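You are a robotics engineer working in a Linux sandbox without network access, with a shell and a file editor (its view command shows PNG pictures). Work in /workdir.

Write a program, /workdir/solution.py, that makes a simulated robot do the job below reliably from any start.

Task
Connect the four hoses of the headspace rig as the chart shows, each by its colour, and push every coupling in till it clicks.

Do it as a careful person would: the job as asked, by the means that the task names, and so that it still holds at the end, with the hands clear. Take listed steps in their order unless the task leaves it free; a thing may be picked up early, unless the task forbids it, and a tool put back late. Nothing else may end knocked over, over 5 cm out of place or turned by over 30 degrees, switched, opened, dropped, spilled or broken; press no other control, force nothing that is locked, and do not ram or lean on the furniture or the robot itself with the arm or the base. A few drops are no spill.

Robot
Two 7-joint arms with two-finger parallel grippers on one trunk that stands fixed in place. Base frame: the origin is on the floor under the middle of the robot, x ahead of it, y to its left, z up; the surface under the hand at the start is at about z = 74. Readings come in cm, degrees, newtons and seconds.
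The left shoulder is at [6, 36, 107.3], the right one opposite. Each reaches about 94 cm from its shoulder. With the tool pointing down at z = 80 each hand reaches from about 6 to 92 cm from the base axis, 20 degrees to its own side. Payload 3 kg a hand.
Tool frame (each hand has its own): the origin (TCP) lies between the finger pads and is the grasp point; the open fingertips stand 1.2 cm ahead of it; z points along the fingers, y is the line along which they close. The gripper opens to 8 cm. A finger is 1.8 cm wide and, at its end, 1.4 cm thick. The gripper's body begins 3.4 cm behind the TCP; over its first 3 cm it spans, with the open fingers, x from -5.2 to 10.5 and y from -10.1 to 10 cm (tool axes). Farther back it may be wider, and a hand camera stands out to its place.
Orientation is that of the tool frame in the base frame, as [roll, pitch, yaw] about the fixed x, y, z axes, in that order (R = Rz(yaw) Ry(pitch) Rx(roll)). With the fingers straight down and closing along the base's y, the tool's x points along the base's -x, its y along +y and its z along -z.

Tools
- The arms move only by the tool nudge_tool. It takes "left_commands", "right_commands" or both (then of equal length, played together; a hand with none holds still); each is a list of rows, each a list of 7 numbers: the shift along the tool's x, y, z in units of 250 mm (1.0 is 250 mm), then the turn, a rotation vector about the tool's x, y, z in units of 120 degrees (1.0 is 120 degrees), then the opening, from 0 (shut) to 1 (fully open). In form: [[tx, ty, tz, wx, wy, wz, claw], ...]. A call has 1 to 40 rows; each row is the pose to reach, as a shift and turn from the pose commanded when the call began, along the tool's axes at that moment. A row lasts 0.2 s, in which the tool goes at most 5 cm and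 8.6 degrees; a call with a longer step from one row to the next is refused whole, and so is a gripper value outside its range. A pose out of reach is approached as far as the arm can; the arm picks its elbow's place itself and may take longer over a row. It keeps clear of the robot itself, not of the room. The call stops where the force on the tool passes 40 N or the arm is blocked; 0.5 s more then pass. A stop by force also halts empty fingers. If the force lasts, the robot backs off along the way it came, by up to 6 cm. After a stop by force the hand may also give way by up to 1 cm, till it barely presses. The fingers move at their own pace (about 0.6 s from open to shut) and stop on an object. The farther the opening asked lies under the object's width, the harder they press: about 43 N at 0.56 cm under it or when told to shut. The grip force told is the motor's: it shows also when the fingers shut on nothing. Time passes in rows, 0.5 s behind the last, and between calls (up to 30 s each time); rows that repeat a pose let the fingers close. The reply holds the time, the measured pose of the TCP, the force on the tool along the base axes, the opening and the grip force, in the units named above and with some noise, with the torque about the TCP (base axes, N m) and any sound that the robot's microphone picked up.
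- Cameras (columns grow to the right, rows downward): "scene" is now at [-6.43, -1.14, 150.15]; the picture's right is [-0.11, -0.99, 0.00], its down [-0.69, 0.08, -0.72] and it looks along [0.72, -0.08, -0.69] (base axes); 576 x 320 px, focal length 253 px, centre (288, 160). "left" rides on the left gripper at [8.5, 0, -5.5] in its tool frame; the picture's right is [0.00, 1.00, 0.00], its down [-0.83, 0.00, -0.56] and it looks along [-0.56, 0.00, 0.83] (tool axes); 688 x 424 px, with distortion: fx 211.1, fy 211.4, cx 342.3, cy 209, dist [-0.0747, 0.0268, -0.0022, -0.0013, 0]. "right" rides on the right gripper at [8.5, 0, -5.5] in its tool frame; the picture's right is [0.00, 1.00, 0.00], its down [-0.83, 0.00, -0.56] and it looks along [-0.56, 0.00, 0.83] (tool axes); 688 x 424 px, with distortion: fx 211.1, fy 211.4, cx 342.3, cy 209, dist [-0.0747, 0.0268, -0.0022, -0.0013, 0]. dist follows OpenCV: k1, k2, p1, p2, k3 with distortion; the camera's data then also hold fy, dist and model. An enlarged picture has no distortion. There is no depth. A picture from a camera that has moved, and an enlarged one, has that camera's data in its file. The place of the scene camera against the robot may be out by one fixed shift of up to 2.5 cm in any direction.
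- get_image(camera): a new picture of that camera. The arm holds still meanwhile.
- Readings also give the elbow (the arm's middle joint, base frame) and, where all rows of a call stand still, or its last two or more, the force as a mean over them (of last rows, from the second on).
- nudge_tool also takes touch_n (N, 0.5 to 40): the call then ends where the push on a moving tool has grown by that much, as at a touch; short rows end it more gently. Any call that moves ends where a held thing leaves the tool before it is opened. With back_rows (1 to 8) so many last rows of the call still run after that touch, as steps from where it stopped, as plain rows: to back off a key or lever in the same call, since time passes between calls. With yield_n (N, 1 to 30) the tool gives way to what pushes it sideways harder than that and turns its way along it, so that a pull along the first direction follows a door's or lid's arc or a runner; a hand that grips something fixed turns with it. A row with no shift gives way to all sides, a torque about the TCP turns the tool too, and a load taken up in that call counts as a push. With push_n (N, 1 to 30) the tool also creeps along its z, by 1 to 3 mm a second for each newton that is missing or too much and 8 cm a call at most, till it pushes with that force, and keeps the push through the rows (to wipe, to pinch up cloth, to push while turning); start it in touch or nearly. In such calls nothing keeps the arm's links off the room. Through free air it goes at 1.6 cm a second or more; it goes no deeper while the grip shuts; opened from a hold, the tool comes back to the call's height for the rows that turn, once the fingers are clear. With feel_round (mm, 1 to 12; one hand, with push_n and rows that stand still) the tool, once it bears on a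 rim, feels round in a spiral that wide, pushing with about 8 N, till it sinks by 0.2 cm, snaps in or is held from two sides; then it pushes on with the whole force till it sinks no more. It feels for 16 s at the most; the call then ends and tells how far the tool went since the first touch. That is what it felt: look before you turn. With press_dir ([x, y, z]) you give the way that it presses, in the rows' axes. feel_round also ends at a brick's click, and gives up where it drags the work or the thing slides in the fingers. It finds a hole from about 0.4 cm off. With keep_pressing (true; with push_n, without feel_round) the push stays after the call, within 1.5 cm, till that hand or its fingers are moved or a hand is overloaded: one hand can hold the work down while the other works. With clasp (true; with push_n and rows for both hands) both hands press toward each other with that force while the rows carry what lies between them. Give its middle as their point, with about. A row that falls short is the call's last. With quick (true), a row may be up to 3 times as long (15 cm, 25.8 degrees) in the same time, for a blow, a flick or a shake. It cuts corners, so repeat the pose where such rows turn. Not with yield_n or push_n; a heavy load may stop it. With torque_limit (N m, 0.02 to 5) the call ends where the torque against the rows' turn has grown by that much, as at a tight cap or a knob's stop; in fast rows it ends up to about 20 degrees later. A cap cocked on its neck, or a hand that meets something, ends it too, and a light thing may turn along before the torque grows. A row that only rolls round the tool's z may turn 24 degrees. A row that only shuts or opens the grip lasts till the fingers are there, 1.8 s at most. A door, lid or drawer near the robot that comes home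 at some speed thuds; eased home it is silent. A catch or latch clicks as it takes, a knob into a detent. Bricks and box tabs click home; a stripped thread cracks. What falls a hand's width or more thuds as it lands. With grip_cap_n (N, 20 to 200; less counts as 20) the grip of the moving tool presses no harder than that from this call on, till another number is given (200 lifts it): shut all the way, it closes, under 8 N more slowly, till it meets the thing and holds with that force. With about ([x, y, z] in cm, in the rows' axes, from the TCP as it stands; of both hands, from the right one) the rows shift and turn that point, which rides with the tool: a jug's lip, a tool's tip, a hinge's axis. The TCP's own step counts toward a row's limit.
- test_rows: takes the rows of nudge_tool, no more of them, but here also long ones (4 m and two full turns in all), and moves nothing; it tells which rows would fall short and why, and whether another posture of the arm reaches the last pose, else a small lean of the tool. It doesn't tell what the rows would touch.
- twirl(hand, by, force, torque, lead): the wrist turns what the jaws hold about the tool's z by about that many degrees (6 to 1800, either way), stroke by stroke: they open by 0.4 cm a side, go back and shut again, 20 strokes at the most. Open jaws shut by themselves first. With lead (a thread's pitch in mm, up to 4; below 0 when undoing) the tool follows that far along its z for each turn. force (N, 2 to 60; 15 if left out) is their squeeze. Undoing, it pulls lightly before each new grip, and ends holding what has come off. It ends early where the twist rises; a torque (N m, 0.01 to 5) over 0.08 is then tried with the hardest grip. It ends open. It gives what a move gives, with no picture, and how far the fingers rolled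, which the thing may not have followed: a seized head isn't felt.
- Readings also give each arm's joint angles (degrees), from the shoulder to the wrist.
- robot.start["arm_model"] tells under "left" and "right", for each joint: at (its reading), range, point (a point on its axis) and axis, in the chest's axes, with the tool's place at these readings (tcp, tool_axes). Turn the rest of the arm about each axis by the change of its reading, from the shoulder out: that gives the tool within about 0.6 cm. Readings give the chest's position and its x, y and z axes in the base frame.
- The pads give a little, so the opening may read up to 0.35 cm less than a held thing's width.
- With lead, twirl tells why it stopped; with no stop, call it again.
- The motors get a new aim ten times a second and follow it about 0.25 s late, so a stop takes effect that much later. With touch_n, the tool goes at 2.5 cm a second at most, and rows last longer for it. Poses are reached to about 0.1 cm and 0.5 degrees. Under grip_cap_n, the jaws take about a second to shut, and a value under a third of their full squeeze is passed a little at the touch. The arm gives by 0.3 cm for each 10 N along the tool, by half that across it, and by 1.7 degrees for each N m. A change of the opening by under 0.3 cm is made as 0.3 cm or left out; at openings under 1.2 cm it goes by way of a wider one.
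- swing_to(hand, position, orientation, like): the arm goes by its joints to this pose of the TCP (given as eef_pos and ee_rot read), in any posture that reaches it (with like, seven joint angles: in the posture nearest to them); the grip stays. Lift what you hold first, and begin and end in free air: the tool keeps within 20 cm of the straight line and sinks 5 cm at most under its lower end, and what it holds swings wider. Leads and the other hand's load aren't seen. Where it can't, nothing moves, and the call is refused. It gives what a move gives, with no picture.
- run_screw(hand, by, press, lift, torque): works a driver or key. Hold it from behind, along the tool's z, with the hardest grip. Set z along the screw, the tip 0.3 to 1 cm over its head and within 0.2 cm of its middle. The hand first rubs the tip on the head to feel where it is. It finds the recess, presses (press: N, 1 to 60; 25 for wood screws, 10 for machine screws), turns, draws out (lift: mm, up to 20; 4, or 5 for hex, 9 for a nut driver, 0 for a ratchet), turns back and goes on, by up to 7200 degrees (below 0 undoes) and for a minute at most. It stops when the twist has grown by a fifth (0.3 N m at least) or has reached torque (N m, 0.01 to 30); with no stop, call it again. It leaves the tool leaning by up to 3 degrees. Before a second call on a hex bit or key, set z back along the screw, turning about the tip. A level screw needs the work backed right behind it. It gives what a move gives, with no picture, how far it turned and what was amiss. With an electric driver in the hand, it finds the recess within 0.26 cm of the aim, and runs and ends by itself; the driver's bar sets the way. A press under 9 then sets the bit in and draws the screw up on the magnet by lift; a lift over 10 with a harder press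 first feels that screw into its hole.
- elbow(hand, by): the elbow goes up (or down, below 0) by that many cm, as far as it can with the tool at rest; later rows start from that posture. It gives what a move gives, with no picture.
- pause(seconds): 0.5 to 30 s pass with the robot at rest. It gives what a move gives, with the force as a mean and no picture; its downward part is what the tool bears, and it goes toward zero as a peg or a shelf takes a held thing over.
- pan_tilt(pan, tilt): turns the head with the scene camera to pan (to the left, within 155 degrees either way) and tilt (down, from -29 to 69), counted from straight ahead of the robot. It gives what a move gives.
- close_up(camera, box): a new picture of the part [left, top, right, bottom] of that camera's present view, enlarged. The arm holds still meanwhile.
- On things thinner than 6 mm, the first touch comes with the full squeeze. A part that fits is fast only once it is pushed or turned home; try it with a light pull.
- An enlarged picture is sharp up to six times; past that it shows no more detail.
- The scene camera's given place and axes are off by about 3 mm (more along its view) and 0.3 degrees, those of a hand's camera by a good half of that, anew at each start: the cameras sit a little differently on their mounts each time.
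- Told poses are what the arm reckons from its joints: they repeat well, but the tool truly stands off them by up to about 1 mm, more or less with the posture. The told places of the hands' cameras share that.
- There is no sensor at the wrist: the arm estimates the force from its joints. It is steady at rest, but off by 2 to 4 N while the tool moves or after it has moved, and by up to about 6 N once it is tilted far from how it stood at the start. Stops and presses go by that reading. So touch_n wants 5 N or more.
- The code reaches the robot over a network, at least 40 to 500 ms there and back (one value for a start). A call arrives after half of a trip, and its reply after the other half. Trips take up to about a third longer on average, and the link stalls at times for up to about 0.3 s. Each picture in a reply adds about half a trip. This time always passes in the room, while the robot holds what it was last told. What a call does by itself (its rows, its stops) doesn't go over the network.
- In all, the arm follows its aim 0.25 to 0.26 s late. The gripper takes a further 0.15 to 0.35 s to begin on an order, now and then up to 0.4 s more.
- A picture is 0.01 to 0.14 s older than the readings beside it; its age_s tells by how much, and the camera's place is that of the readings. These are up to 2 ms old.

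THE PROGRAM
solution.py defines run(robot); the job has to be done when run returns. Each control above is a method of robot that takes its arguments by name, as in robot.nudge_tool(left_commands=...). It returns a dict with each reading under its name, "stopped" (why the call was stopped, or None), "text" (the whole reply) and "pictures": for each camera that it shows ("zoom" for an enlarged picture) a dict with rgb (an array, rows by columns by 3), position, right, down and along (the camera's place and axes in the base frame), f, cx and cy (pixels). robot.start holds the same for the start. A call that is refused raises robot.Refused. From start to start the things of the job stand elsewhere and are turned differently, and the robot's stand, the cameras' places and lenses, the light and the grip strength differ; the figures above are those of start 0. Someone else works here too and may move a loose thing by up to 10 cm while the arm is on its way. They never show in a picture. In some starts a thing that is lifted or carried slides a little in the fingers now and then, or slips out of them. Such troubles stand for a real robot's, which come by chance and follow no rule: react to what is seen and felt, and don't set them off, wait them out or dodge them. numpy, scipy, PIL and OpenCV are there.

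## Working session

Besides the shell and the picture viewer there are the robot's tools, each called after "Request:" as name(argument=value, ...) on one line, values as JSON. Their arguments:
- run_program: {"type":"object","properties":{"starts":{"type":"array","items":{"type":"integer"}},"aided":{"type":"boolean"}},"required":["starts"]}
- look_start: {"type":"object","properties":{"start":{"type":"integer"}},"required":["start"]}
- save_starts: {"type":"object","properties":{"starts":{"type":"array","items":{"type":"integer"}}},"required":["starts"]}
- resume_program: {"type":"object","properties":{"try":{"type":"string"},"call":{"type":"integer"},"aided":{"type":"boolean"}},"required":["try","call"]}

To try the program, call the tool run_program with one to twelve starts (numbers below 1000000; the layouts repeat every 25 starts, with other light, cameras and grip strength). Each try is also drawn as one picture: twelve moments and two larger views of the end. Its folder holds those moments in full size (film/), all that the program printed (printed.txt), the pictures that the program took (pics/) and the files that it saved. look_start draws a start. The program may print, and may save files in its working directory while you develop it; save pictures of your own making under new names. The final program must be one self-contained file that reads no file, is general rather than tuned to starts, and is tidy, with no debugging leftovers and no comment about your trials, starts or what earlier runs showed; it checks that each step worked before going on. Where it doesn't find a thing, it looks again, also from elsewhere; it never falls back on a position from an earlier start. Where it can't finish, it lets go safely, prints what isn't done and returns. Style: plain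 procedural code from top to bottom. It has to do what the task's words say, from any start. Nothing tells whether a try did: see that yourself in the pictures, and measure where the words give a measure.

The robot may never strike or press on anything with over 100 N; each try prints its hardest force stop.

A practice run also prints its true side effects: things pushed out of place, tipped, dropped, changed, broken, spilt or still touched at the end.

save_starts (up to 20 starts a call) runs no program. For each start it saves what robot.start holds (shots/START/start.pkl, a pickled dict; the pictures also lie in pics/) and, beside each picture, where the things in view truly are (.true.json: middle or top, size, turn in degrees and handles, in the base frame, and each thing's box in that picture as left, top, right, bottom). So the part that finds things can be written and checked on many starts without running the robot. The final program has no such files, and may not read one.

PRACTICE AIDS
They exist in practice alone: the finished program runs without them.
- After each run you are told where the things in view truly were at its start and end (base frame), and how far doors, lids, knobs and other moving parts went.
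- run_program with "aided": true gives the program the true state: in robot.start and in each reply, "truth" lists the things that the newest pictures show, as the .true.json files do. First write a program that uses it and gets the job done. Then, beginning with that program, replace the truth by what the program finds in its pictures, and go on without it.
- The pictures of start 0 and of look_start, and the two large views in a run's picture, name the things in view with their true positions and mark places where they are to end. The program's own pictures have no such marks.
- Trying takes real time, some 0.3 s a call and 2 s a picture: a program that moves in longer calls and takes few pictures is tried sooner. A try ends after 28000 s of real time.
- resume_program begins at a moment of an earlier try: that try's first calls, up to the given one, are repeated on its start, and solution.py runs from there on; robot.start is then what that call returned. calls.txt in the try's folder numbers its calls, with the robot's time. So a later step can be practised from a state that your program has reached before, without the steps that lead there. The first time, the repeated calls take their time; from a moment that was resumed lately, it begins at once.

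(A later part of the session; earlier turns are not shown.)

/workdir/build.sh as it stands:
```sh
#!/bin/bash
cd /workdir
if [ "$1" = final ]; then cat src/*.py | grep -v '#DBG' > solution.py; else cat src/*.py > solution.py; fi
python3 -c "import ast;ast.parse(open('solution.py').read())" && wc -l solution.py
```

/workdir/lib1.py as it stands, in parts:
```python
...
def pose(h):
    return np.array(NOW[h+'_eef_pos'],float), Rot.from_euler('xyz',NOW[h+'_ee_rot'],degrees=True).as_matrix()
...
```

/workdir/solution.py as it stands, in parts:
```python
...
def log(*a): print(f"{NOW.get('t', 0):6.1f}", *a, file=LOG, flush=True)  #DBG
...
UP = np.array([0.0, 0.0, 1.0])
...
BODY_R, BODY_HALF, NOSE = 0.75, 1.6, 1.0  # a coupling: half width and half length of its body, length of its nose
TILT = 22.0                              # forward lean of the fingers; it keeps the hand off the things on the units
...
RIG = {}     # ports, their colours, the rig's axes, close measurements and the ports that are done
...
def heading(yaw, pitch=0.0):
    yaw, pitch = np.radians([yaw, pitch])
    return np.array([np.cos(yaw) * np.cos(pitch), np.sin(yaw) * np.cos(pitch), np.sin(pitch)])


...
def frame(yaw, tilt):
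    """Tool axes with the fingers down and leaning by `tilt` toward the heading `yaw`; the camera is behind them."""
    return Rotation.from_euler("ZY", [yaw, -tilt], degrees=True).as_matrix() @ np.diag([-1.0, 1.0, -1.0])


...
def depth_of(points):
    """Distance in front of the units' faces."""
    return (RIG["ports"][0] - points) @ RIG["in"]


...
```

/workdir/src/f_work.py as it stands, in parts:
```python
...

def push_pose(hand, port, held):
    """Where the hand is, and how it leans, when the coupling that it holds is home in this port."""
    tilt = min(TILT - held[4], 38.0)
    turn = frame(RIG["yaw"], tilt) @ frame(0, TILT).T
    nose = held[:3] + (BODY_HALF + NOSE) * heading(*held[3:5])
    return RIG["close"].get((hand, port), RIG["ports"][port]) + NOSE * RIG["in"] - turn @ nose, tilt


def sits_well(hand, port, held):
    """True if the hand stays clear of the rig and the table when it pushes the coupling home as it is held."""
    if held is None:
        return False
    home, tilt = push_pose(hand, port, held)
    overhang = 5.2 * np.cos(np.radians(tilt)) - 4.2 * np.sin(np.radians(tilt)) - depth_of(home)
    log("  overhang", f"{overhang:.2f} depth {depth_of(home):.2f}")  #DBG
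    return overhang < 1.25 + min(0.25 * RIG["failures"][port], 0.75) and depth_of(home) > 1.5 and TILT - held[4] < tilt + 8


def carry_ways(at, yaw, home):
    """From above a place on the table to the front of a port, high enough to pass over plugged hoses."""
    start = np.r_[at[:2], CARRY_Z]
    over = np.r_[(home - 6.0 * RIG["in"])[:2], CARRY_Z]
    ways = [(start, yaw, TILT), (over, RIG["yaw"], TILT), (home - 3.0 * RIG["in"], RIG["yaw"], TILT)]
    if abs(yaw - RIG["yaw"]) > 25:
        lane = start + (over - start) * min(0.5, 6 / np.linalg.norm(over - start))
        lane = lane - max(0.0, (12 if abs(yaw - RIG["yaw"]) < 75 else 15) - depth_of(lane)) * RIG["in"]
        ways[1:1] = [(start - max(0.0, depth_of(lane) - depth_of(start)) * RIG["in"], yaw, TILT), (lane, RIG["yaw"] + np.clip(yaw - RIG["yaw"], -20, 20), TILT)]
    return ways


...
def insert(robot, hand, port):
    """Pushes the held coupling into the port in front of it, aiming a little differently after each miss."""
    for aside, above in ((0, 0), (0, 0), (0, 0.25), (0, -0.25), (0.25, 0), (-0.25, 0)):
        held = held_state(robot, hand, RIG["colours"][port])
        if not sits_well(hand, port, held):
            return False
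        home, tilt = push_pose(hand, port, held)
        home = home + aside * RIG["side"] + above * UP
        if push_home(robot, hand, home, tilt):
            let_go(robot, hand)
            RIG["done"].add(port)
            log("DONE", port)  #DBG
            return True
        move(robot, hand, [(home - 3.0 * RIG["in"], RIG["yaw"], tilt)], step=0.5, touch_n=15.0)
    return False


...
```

```bash
cd /workdir && ./brief.sh runs/014_start*
```

```text
== runs/014_start1
15.1 p0[y-36 tw0 f6.4 h4.9] l ab0.86 w1.39 H(0.8,-0.5,1|0.65) o1.00 F29c pull-0.05 DONE 
72.8 p2[y-69 tw0 f2.7 h5.9] l ab0.86 w1.39 H(0.9,-0.6,1|0.65) o0.88 F19c pull0.01 DONE 
117.0 p5[y25 tw0 f6.1 h7.9] r ab0.84 w1.39 H(1.3,-0.9,1|0.69) o0.78 F21c pull-0.03 DONE 
163.2 p7[y-31 tw0 f9.0 h2.2] r ab0.86 w1.39 H(1.1,-0.9,0|0.68) o0.82 F21c pull-0.09 DONE 
205.8 p6[y-33 tw0 f2.8 h2.4] r ab0.86 w1.39 H(1.2,-0.9,1|0.67) o0.77 F22c pull-0.01 DONE 
263.9 p4[y55 tw0 f9.0 h2.9] r ab0.86 w1.39 H(1.2,-1.0,1|0.69) o0.92 F21c pull-0.02 DONE 
308.7 p3[y-15 tw0 f-0.3 h2.8] p1[y-12 tw0 f4.8 h3.5] l ab0.86 w1.39 H(0.7,-0.6,1|0.60) o1.10 F22c pull-0.08 DONE 
355.5 p3[none] hose-grasp w0.34 lay 
395.0 p3[y-17 tw0 f3.2 h4.6] r ab0.86 w1.46 H(1.2,-0.9,0|0.60) o0.92 F16c pull0.01 DONE 
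436.8 
== runs/014_start10
20.4 p0[y-1 tw0 f-0.3 h9.0] p2[y4 tw0 f1.0 h9.0] r ab0.86 w1.4 H(1.4,-1.2,-1|0.61) o0.62 F23c pull0.01 DONE 
96.8 p0[y-50 tw0 f0.6 h2.9] l ab0.86 w1.4 H(1.1,-1.0,1|0.66) o0.91 F18c pull0.01 DONE 
163.3 p7[y-34 tw0 f6.1 h5.2] r ab0.86 w1.4 H(1.5,-1.2,1|0.67) o0.76 F26c pull-0.00 DONE 
218.4 p5[y9 tw0 f9.0 h2.6] r ab0.84 w1.4 H(1.4,-1.2,1|0.68) o0.86 F17c pull0.02 DONE 
269.2 p6[y-32 tw0 f5.9 h2.5] r ab0.86 w1.4 H(1.5,-1.1,1|0.69) o0.84 F25c pull-0.02 DONE 
335.9 p4[y54 tw0 f9.0 h1.1] r ab0.86 w1.4 H(1.4,-1.2,1|0.67) o0.90 F25c pull0.01 DONE 
391.9 p3[y-19 tw0 f-0.4 h8.3] p1[y-17 tw0 f1.7 h6.4] l ab0.86 w1.4 H(1.2,-1.0,1|0.63) o0.83 F19c pull0.01 DONE 
446.6 p3[none] hose-grasp w0.4 draw5.5 lay 
494.6 p3[y-55 tw0 f5.7 h6.4] r ab0.86 w1.4 H(1.6,-1.1,1|0.63) o0.74 F30c pull0.01 DONE 
553.6 
== runs/014_start11
17.5 p0[y-7 tw0 f0.4 h9.0] l ab0.84 w1.41 H(1.2,-0.8,1|0.66) o0.65 F25c pull-0.01 DONE 
74.0 p2[y-58 tw0 f-0.4 h7.5] r ab0.84 STOP:touch w1.41 H(1.6,-1.1,3|0.62) o0.40 F23c pull0.01 DONE 
129.0 p5[y-16 tw0 f6.3 h9.0] r ab0.86 w1.41 STOP: stopped in row 5 (right hand): the held thing left the tool 
162.2 p5[y-18 tw0 f6.1 h9.0] r ab0.86 w1.41 H(1.3,-1.0,1|0.67) o0.57 F17c pull0.01 DONE 
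207.3 p7[y-49 tw0 f9.0 h7.4] r ab0.84 w1.41 H(1.2,-1.0,1|0.67) o0.64 F27c pull0.01 DONE 
259.6 p6[y-16 tw0 f3.9 h3.0] r ab0.86 w1.41 H(1.2,-1.0,4|0.69) o0.90 F20c pull-0.06 DONE 
311.6 p4[y29 tw-10 f9.0 h0.7] r ab0.86 w1.41 H(1.4,-1.1,1|0.65) o0.40 F25c pull0.01 DONE 
360.8 p3[y-9 tw0 f0.4 h8.1] l ab0.84 w1.41 H(1.2,-0.9,1|0.66) o0.73 F21c pull0.01 DONE 
414.9 p1[y13 tw0 f2.2 h1.0] l ab0.84 w1.41 H(1.1,-0.7,4|0.63) o1.18 F20c pull-0.08 DONE 
462.0 
== runs/014_start27
15.8 p0[y-28 tw0 f5.3 h5.6] r ab0.84 w1.39 H(1.1,-0.9,1|0.65) o0.81 F22c pull-0.06 DONE 
80.1 p2[y-104 tw-30 f-0.2 h5.3] r ab0.75 w1.43 H(0.9,-0.7,-6|0.63) o0.29 F18c pull-0.00 DONE 
134.5 p5[y-32 tw0 f6.2 h9.0] r ab0.86 w1.39 H(1.1,-0.8,1|0.64) o1.12 F27c pull0.02 DONE 
186.9 p7[y-73 tw0 f9.0 h9.0] r ab0.84 w1.39 H(0.9,-0.9,1|0.68) o1.36 lay 
243.1 p7[y-48 tw0 f9.0 h6.1] r ab0.84 w1.39 H(1.0,-0.9,1|0.68) o1.25 F18c pull0.01 DONE 
290.1 p6[y-26 tw0 f5.0 h4.7] r ab0.86 w1.39 H(1.1,-0.9,1|0.68) o1.27 lay 
350.2 p1[y-16 tw0 f3.6 h1.0] l ab0.84 w1.39 H(1.1,-1.0,1|0.62) o0.90 F22c pull0.01 DONE 
394.6 p3[none] hose-grasp w0.32 draw2.5 lay 
442.0 ['heard: thud'] p6[y-9 tw0 f1.2 h8.5] r ab0.84 w1.41 H(1.0,-0.9,-1|0.68) o1.10 F19c pull-0.04 DONE 
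485.3 p3[y15 tw0 f9.0 h2.2] l ab0.86 w1.41 H(1.4,-0.9,0|0.57) o0.80 F22c pull0.01 DONE 
547.3 p4[y44 tw0 f9.0 h2.7] r ab0.86 w1.39 H(1.4,-0.9,1|0.65) o0.72 F20c pull-0.08 DONE 
595.6 
== runs/014_start4
20.4 p0[y-12 tw0 f3.8 h3.1] l ab0.86 w1.4 H(1.1,-0.9,1|0.62) o1.06 F24c pull0.02 DONE 
82.2 p2[y-42 tw10 f0.6 h0.6] r ab0.84 w1.4 H(1.0,-0.9,3|0.61) o1.57 lay 
146.5 p2[y-54 tw0 f0.4 h4.8] r ab0.86 w1.4 H(1.7,-1.0,15|0.53) o2.23 lay 
204.9 p2[none] hose-grasp w0.4 lay 
249.9 p5[y29 tw0 f6.1 h6.5] r ab0.86 w1.4 H(1.2,-0.9,1|0.66) o1.07 F23c pull0.01 DONE 
309.9 p7[y-15 tw0 f9.0 h3.5] r ab0.86 w1.4 H(1.4,-0.9,1|0.68) o0.90 F16c pull0.00 DONE 
363.6 p6[y-37 tw0 f2.7 h9.0] r ab0.86 w1.4 H(1.5,-1.0,0|0.69) o0.92 F27c pull-0.05 DONE 
429.9 p4[y65 tw0 f4.7 h2.3] r ab0.86 w1.4 H(1.3,-1.0,1|0.69) o1.05 F29c pull0.01 DONE 
491.5 p1[y17 tw0 f6.3 h9.0] l ab0.86 w1.4 H(1.3,-0.9,0|0.64) o0.84 F24c pull0.02 DONE 
547.3 p3[y35 tw0 f1.1 h3.5] l ab0.84 w1.4 H(1.3,-1.0,1|0.63) o0.88 F25c pull0.01 DONE 
614.8 p2[y30 tw0 f1.5 h0.9] l ab0.86 w1.4 H(1.2,-0.9,-4|0.64) o0.41 F26c pull0.01 DONE 
672.4 
== runs/014_start5
17.1 p5[y4 tw0 f6.3 h9.0] r ab0.86 w1.4 H(1.3,-0.8,3|0.67) o1.20 F26c pull-0.04 DONE 
67.2 p7[y-41 tw0 f9.0 h5.2] r ab0.86 w1.4 H(1.1,-0.8,1|0.70) o1.04 F20c pull0.01 DONE 
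113.6 p6[y6 tw0 f4.3 h2.2] r ab0.86 w1.4 H(1.1,-0.9,1|0.68) o1.09 F16c pull0.01 DONE 
171.7 p4[y81 tw0 f0.5 h2.9] r ab0.77 w1.51 H(0.9,-0.4,-6|0.61) o0.35 F24c pull-0.08 DONE 
224.5 p3[y-10 tw0 f6.5 h7.1] l ab0.84 w1.4 H(1.0,-0.7,10|0.57) o1.62 lay 
279.8 p0[y-14 tw0 f2.1 h6.9] l ab0.86 w1.4 H(1.0,-0.4,4|0.66) o0.98 F23c pull0.01 DONE 
335.5 p2[y-54 tw0 f2.8 h4.4] l ab0.88 w1.4 H(0.9,-0.4,-3|0.62) o0.37 F20c pull-0.09 DONE 
383.3 p3[y-12 tw0 f2.9 h6.9] l ab0.84 w1.4 H(0.9,-0.6,1|0.63) o0.71 F16c pull0.01 DONE 
426.3 p1[y27 tw-20 f2.4 h1.7] l ab0.86 w1.4 H(0.9,-0.5,1|0.63) o0.74 F25c pull0.00 DONE 
472.5 
== runs/014_start6
18.4 p0[y-2 tw0 f4.5 h4.5] r ab0.86 w1.4 H(1.5,-1.1,1|0.65) o0.55 F21c pull-0.04 DONE 
82.8 p2[y-73 tw-10 f0.4 h2.3] r ab0.86 w1.44 H(1.0,-0.8,-6|0.61) o0.23 F27c pull0.01 DONE 
139.7 p5[y21 tw0 f6.1 h9.0] r ab0.86 w1.4 H(1.6,-1.2,2|0.70) o0.46 F15c pull0.02 DONE 
189.9 p7[y-39 tw0 f9.0 h3.7] r ab0.86 w1.4 H(1.4,-1.1,0|0.69) o0.51 F18c pull-0.05 DONE 
238.4 p6[y14 tw0 f6.1 h7.2] r ab0.86 w1.4 H(1.6,-1.1,5|0.70) o0.83 F24c pull0.00 DONE 
300.4 p4[y62 tw0 f9.0 h4.0] r ab0.84 w1.4 H(1.7,-1.2,1|0.68) o0.22 F21c pull0.01 DONE 
352.1 p3[y22 tw30 f0.1 h9.0] r ab0.77 w1.4 STOP:touch lay STOP:touch STOP:touch 
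403.5 p3[y-19 tw0 f-0.3 h4.8] p1[y38 tw0 f4.1 h7.4] l ab0.84 w1.4 H(1.1,-0.8,0|0.60) o0.58 F22c pull-0.05 DONE 
463.0 p3[y-44 tw0 f0.5 h0.8] r ab0.84 w1.4 H(1.2,-1.1,-0|0.63) o0.68 F17c pull0.01 DONE 
511.1 
== runs/014_start7
19.2 p0[y2 tw0 f3.7 h9.0] l ab0.86 w1.4 H(1.1,-1.0,1|0.67) o0.62 F21c pull-0.01 DONE 
85.1 p2[y-39 tw30 f-0.3 h8.5] l ab0.88 STOP:touch w1.35 H(1.9,-1.5,1|0.64) o-0.08 F22c pull0.00 DONE 
139.5 p5[y-28 tw0 f6.2 h8.7] r ab0.86 w1.4 H(1.1,-0.8,0|0.68) o0.82 F20c pull0.01 DONE 
193.1 p7[y-58 tw0 f9.0 h8.7] r ab0.86 w1.4 H(1.0,-0.9,1|0.68) o1.08 F21c pull0.01 DONE 
248.7 p6[y-27 tw0 f6.5 h3.8] r ab0.86 w1.4 H(1.2,-0.9,1|0.61) o0.67 F25c pull0.00 DONE 
314.6 p4[y31 tw-10 f0.6 h0.7] r ab0.86 w1.4 H(1.1,-0.9,1|0.55) o0.89 F19c pull0.01 DONE 
370.4 p1[y62 tw0 f-0.3 h8.3] p3[none] l ab0.86 w1.4 H(1.0,-1.0,-1|0.65) o0.57 F22c pull0.01 DONE 
438.2 p3[y-32 tw0 f4.4 h0.6] r ab0.84 w1.4 H(1.2,-0.9,1|0.61) o0.80 F20c pull-0.05 DONE 
492.3 
== runs/014_start8
22.1 p0[y37 tw0 f1.9 h4.6] l ab0.84 w1.41 H(1.5,-1.1,0|0.64) o0.37 F22c pull-0.02 DONE 
93.8 p2[y-91 tw-30 f0.3 h1.3] l ab0.73 w1.41 H(1.3,-1.0,-6|0.63) o-0.05 F21c pull0.01 DONE 
158.7 p5[y-12 tw0 f4.1 h5.5] r ab0.84 w1.41 H(0.9,-0.6,1|0.69) o0.86 F22c pull-0.09 DONE 
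215.0 p7[y-20 tw0 f9.0 h2.4] r ab0.86 w1.41 H(0.9,-0.7,1|0.65) o0.82 F23c pull-0.09 DONE 
272.0 p6[y-1 tw0 f5.8 h4.4] r ab0.86 w1.41 H(0.9,-0.7,1|0.67) o0.60 F24c pull-0.02 DONE 
341.5 p4[y59 tw0 f9.0 h2.6] r ab0.86 w1.41 H(1.0,-0.7,0|0.67) o0.65 F23c pull0.01 DONE 
399.3 p3[y23 tw0 f0.4 h1.3] l ab0.84 w1.41 H(1.4,-1.2,1|0.64) o0.50 F15c pull0.01 DONE 
461.8 p1[y25 tw0 f4.1 h0.6] l ab0.84 w1.41 H(1.4,-1.1,-1|0.60) o0.36 F25c pull0.00 DONE 
519.4 
== runs/014_start9
16.5 p0[y-38 tw0 f5.4 h2.8] l ab0.86 w1.39 H(1.2,-0.8,0|0.68) o0.82 F30c pull0.01 DONE 
80.6 p2[y-69 tw0 f1.1 h5.5] l ab0.84 w1.42 H(1.2,-0.7,-4|0.65) o0.15 F16c pull0.01 DONE 
129.9 p5[y-30 tw0 f6.1 h5.2] r ab0.86 w1.39 H(1.4,-1.2,0|0.66) o0.63 F32c pull0.01 DONE 
179.8 p7[y-51 tw0 f9.0 h7.1] r ab0.86 w1.39 H(1.5,-1.3,1|0.67) o0.44 F23c pull-0.08 DONE 
228.7 p6[y-18 tw0 f0.7 h7.9] r ab0.86 w1.39 H(1.5,-1.2,1|0.63) o0.58 F19c pull-0.05 DONE 
286.6 p4[y76 tw0 f7.0 h2.2] r ab0.86 w1.49 H(1.4,-1.2,1|0.62) o0.71 F18c pull0.00 DONE 
334.3 p1[y1 tw0 f1.2 h3.8] l ab0.86 w1.39 H(1.1,-0.8,1|0.66) o0.91 F18c pull0.01 DONE 
378.3 p3[y2 tw0 f-0.2 h0.5] l ab0.84 w1.39 H(1.4,-1.0,1|0.62) o0.43 F21c pull0.01 DONE 
435.2 
```

View /workdir/runs/014_start10/film.png

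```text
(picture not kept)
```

```bash
cd /workdir && ls runs/014_start10/pics | head -30; cat runs/014_start10/printed.txt
```

```text
000_left.json
000_left.png
000_right.json
000_right.png
000_scene.json
000_scene.png
003_zoom.json
003_zoom.png
004_zoom.json
004_zoom.png
005_zoom.json
005_zoom.png
007_zoom.json
007_zoom.png
008_left.json
008_left.png
009_right.json
009_right.png
014_scene.json
014_scene.png
015_zoom.json
015_zoom.png
019_zoom.json
019_zoom.png
020_left.json
020_left.png
021_zoom.json
021_zoom.png
022_right.json
022_right.png
All four hoses are connected; every coupling clicked in and bore a light pull.
failures [0, 0, 0, 1, 0, 0, 0, 0]
```

View /workdir/runs/014_start10/pics/015_zoom.png

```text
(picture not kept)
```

```bash
cd /workdir && sed -n '/^ *129/,/^ *170/p' runs/014_start11/log.txt | cut -c1-260 | head -40; echo; awk '$1>=352 && $1<=404' runs/014_start6/log.txt | cut -c1-260; ls runs/014_start6/map*
```

```text
 129.0   seats left [1. 0. 1. 0. 0. 0. 0. 0.]
 129.0   seats right [1. 0. 1. 0. 0. 0. 0. 0.]
 129.0 survey g(62,15,-11)0.9/1.0 r(63,-33,-16)0.9/1.0 g(64,25,-10)0.9/1.0 r(60,-42,-16)0.9/1.0 y(69,-18,-14)0.9/1.0 y(71,-8,-11)0.9/1.0 under ['gb'] seated {0, 2}
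 129.0 order ['r5', 'r7', 'y6', 'y4', 'g3', 'g1'] [0, 0, 0, 0, 0, 0, 0, 0]
 136.5 inspect red [ 63.12 -32.68  74.76 -15.56  -0.73] 1.00 1.00 [([63.2, -32.5, 74.7], -15.0, 90), ([60.6, -42.2, 74.7], -15.0, 90)]
 136.5 grasp port 5 {'at': [62.1, -32.4, 75.6], 'yaw': -15.6, 'tilt': 22.0, 'opening': 3.0, 'twist': 0, 'hand': 9.0, 'fingers': 6.3, 'score': 6.6, 'back': 1.0, 'along': -15.6}
 141.0 port right 5 [ 76.21 -24.12  78.06] [ 76.12 -24.12  78.09]
 141.0 hand right True
 143.9 above [ 63.05 -32.6   74.72 -15.33  -0.72] 0.86
 149.8 grip 1.41 [ 62.14 -32.34  75.58] [ 1.1  2.5 -0.1]
 149.8 draw out 0.0
 153.5 STOP right stopped in row 5 (right hand): the held thing left the tool; the commanded pose is now the measured one [ 62.59 -31.78  82.5 ] aim [ 70.47 -24.19  78.96] F [0.5 0.9 0. ]
 162.2   seats left [1. 0. 1. 0. 0. 0. 0. 0.]
 162.2   seats right [1. 0. 1. 0. 0. 0. 0. 0.]
 162.2 survey g(62,15,-11)0.9/1.0 r(64,-33,-19)0.9/1.0 r(60,-42,-16)0.9/1.0 g(64,25,-10)0.9/1.0 y(71,-8,-13)0.9/1.0 y(69,-18,-18)0.7/1.0 under ['gb'] seated {0, 2}
 162.2 order ['r5', 'r7', 'y6', 'y4', 'g3', 'g1'] [0, 0, 0, 0, 0, 1, 0, 0]
 168.9 inspect red [ 63.61 -33.07  74.76 -18.17  -0.71] 1.00 1.00 [([63.7, -32.9, 74.7], -18.0, 90), ([60.6, -42.2, 74.7], -15.0, 90)]
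 168.9 grasp port 5 {'at': [62.6, -32.7, 75.6], 'yaw': -18.2, 'tilt': 22.0, 'opening': 3.0, 'twist': 0, 'hand': 9.0, 'fingers': 6.1, 'score': 6.6, 'back': 1.0, 'along': -18.2}
 168.9 hand right True
 172.6 above [ 63.62 -32.94  74.75 -17.73  -0.63] 0.86
 178.5 grip 1.41 [ 62.63 -32.63  75.64] [-0.2  3.4  2.2]
 178.5 draw out 0.0
 187.7 held [ 1.27 -0.14 -1.04 -0.75  1.1 ] 0.67 w 1.41 tcp [ 70.38 -24.17  78.98]
 187.7   overhang 0.57 depth 2.79
 192.4   push -0.50 -0.70 [-8.  -0.3  3.1] [-0.7   0.03  0.03] False
 193.5   push -0.15 -0.54 [-12.   -0.5   2.5] [-0.54  0.04  0.02] False
 194.6   push 0.20 -0.40 [-16.4  -1.3   3.8] [-0.4   0.06 -0.01] False
 195.7 ['heard: snap']
 195.7   push 0.55 -0.01 [-17.2  -0.5  -0.4] [-0.01  0.04 -0.06] True
 197.0   pull 0.01 [ 4.2  0.8 -2.9]
 201.1 DONE 5
 207.3   seats left [1. 0. 1. 0. 0. 1. 0. 0.]
 207.3   seats right [1. 0. 1. 0. 0. 1. 0. 0.]
 207.3 survey g(62,15,-10)0.9/1.0 g(64,25,-9)0.9/1.0 r(61,-42,-51)0.9/1.0 y(71,-9,-9)0.9/1.0 y(69,-18,-25)0.6/1.0 under ['gb'] seated {0, 2, 5}
 207.3 order ['r7', 'y6', 'y4', 'g3', 'g1'] [0, 0, 0, 0, 0, 1, 0, 0]
 214.8 inspect red [ 60.9  -42.37  74.76 -49.41  -1.37] 1.00 1.00 [([74.4, -24.0, 78.2], 0.0, 89), ([61.0, -42.2, 74.7], -50.0, 90)]
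 214.8 grasp port 7 {'at': [60.2, -41.6, 75.6], 'yaw': -49.4, 'tilt': 22.0, 'opening': 3.0, 'twist': 0, 'hand': 7.4, 'fingers': 9.0, 'score': 6.6, 'back': 1.0, 'along': -49.4}
 219.3 port right 7 [ 76.15 -39.42  78.08] [ 76.1  -39.42  78.09]
 219.3 hand right True
 222.8 above [ 60.94 -42.22  74.7  -49.28  -0.62] 0.84

 352.1   seats left [1. 0. 1. 0. 1. 1. 1. 1.]
 352.1   seats right [1. 0. 1. 0. 1. 1. 1. 1.]
 352.1 survey g(61,16,-9)1.0/1.0 g(60,6,-9)0.9/0.6 under ['ry'] seated {0, 2, 4, 5, 6, 7}
 352.1 order ['g3', 'g1'] [0, 0, 0, 0, 0, 0, 0, 0]
 360.1 inspect green [59.6   5.82 74.75 -8.43 -0.3 ] 1.00 0.67 [([61.2, 15.9, 74.7], -9.0, 90), ([59.6, 6.0, 74.7], -9.0, 90)]
 360.1 grasp port 3 {'at': [58.8, 5.7, 75.6], 'yaw': 21.6, 'tilt': 22.0, 'opening': 3.7, 'twist': 30, 'hand': 9.0, 'fingers': 0.1, 'score': 3.3, 'back': 0.8, 'along': -8.4}
 364.8 port right 3 [ 76.5  -11.87  77.85] [ 76.21 -11.87  77.93]
 364.8 hand right True
 368.1 above [59.71  5.89 74.68 -7.82 -1.2 ] 0.77
 374.0 grip 1.4 [58.88  5.81 75.66] [1.9 1.5 2. ]
 374.0 draw out 0.0
 384.9 STOP right stopped in row 14 (right hand): the force on the tool changed by as much as was asked; the commanded pose now lies on the row's line, as far along as the tool got [66.58 -9.4  82.58] aim [ 70.56 -11.88  78.82] F [ 4.3  7.4 -0.6]
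 384.9 lay aside [ 61.41 -12.12  82.5 ] -0.13763535418017517
 386.9 STOP right stopped in row 3 (right hand): the force on the tool changed by as much as was asked; the commanded pose now lies on the row's line, as far along as the tool got [65.67 -9.39 82.52] aim [ 61.41 -12.12  82.5 ] F [ 4.4  7.7 -1.1]
 391.7 STOP right stopped in row 16 (right hand): the force on the tool changed by as much as was asked; the commanded pose now lies on the row's line, as far along as the tool got [65.77 -9.1  77.49] aim [65.66 -9.39 76.  ] F [4.  6.2 2.8]
 403.5   seats left [1. 0. 1. 0. 1. 1. 1. 1.]
 403.5   seats right [1. 0. 1. 0. 1. 1. 1. 1.]
 403.5 survey g(62,15,38)0.9/1.0 g(65,-6,-15)1.0/0.8 under ['ry', 'bg', 'gb'] seated {0, 2, 4, 5, 6, 7}
 403.5 order ['g3', 'g1'] [0, 0, 0, 1, 0, 0, 0, 0]
runs/014_start6/map0018.4_s.jpg
runs/014_start6/map0026.6_i.jpg
runs/014_start6/map0082.8_s.jpg
runs/014_start6/map0091.3_i.jpg
runs/014_start6/map0139.7_s.jpg
runs/014_start6/map0146.4_i.jpg
runs/014_start6/map0189.9_s.jpg
runs/014_start6/map0197.5_i.jpg
runs/014_start6/map0238.4_s.jpg
runs/014_start6/map0246.2_i.jpg
runs/014_start6/map0300.4_s.jpg
runs/014_start6/map0307.9_i.jpg
runs/014_start6/map0352.1_s.jpg
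runs/014_start6/map0360.1_i.jpg
runs/014_start6/map0403.5_s.jpg
runs/014_start6/map0411.9_i.jpg
runs/014_start6/map0420.1_i.jpg
runs/014_start6/map0463.0_s.jpg
runs/014_start6/map0470.7_i.jpg
runs/014_start6/map0511.1_s.jpg
```

```bash
cd /workdir && python3 - <<'EOF'
import cv2,glob,numpy as np
T=[]
for d in sorted(glob.glob('runs/010_*')+glob.glob('runs/014_*')):
    f=sorted(glob.glob(d+'/pics/0*_scene.png'))[1]
    z=sorted(glob.glob(d+'/pics/0*_zoom.png'))
    a=cv2.imread(f)[150:300,170:410]
    a=cv2.resize(a,None,fx=1.6,fy=1.6,interpolation=cv2.INTER_CUBIC); cv2.putText(a,d[9:],(3,14),0,0.5,(0,0,255),1); T.append(a)
while len(T)%5: T.append(T[0]*0)
cv2.imwrite('tmp/m.png',np.vstack([np.hstack(T[i:i+5]) for i in range(0,len(T),5)]))
EOF
```

```text
(no output)
```

View /workdir/tmp/m.png

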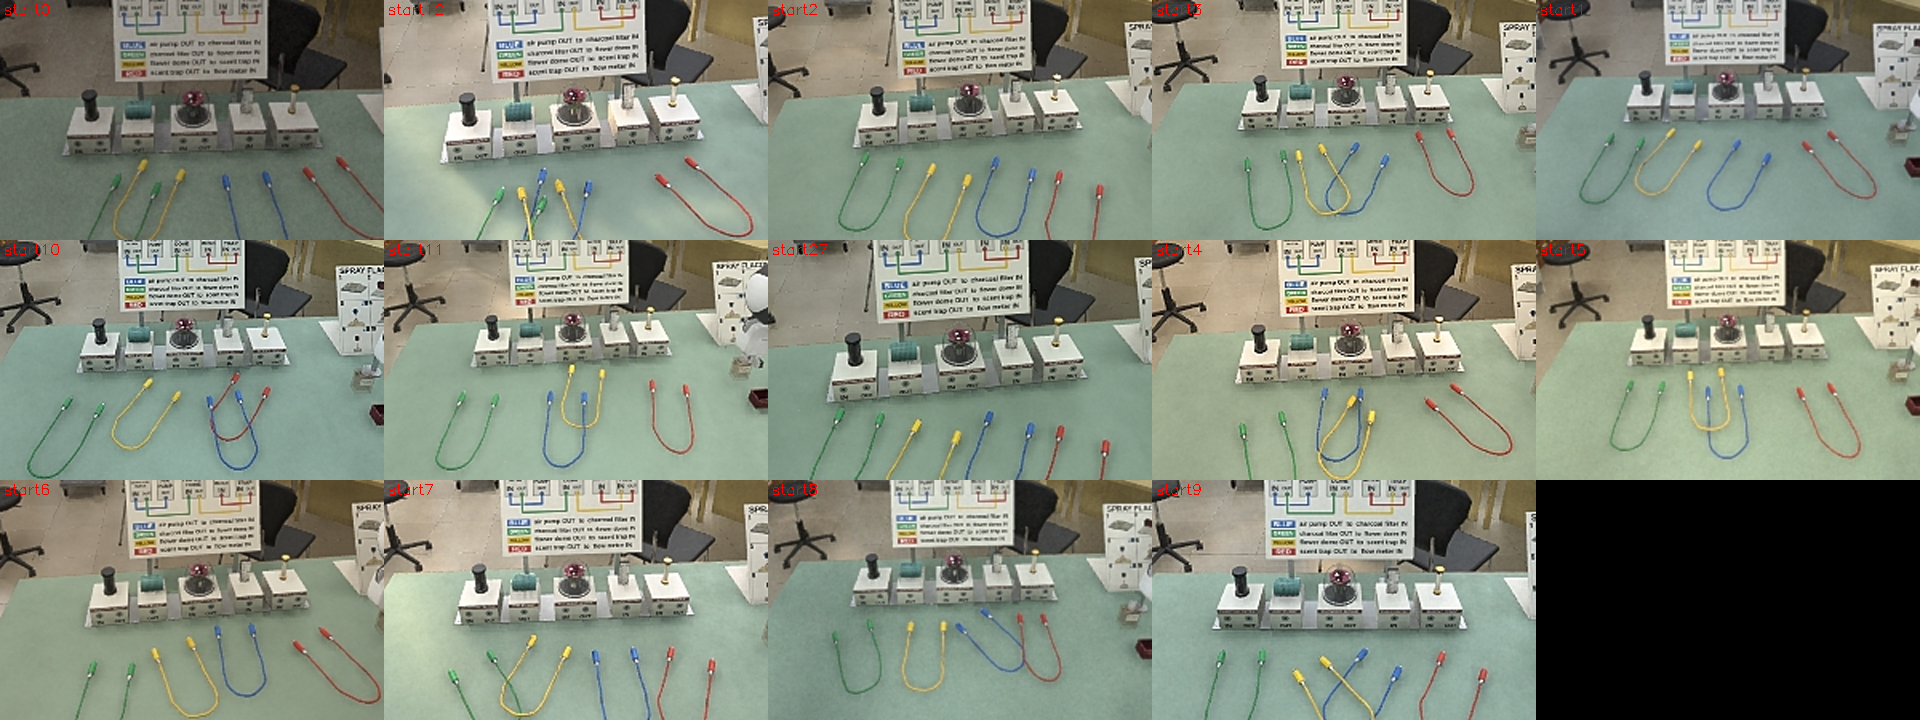

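```bash
cd /workdir && python3 - <<'EOF'
p='src/f_work.py'; s=open(p).read()
a=s.index('def push_pose'); b=s.index('def carry_ways')
s=s[:a]+'''def push_pose(hand, port, held):
    """Where the hand is and how it leans when the coupling that it holds is home in this port.
    None if it would then reach too far over the rig, or the coupling would be too far from level."""
    nose = held[:3] + (BODY_HALF + NOSE) * heading(*held[3:5])
    level = TILT - held[4]
    for extra, allowed in ((0, 1.1), (2, 1.1), (4, 1.25 + min(0.25 * RIG["failures"][port], 0.75))):
        tilt = min(level + extra, 38.0)
        home = RIG["close"].get((hand, port), RIG["ports"][port]) + NOSE * RIG["in"] - frame(RIG["yaw"], tilt) @ frame(0, TILT).T @ nose
        overhang = 5.2 * np.cos(np.radians(tilt)) - 4.2 * np.sin(np.radians(tilt)) - depth_of(home)
        log("  overhang", f"{overhang:.2f} depth {depth_of(home):.2f}")  #DBG
        if overhang < allowed and depth_of(home) > 1.5 and level < tilt + 8:
            return home, tilt
    return None


'''+s[b:]
s=s.replace('''        if not sits_well(hand, port, held):
            return False
        home, tilt = push_pose(hand, port, held)
        home = home + aside * RIG["side"] + above * UP
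''','''        pose = None if held is None else push_pose(hand, port, held)
        if pose is None:
            return False
        home, tilt = pose[0] + aside * RIG["side"] + above * UP, pose[1]
''')
open(p,'w').write(s)
EOF
./build.sh; grep -n sits_well solution.py; du -sh runs; find runs/010_* runs/014_* -name '*.png' -path '*pics*' -delete; du -sh runs
```

```text
1179 solution.py
1.8G	runs
1.3G	runs
```

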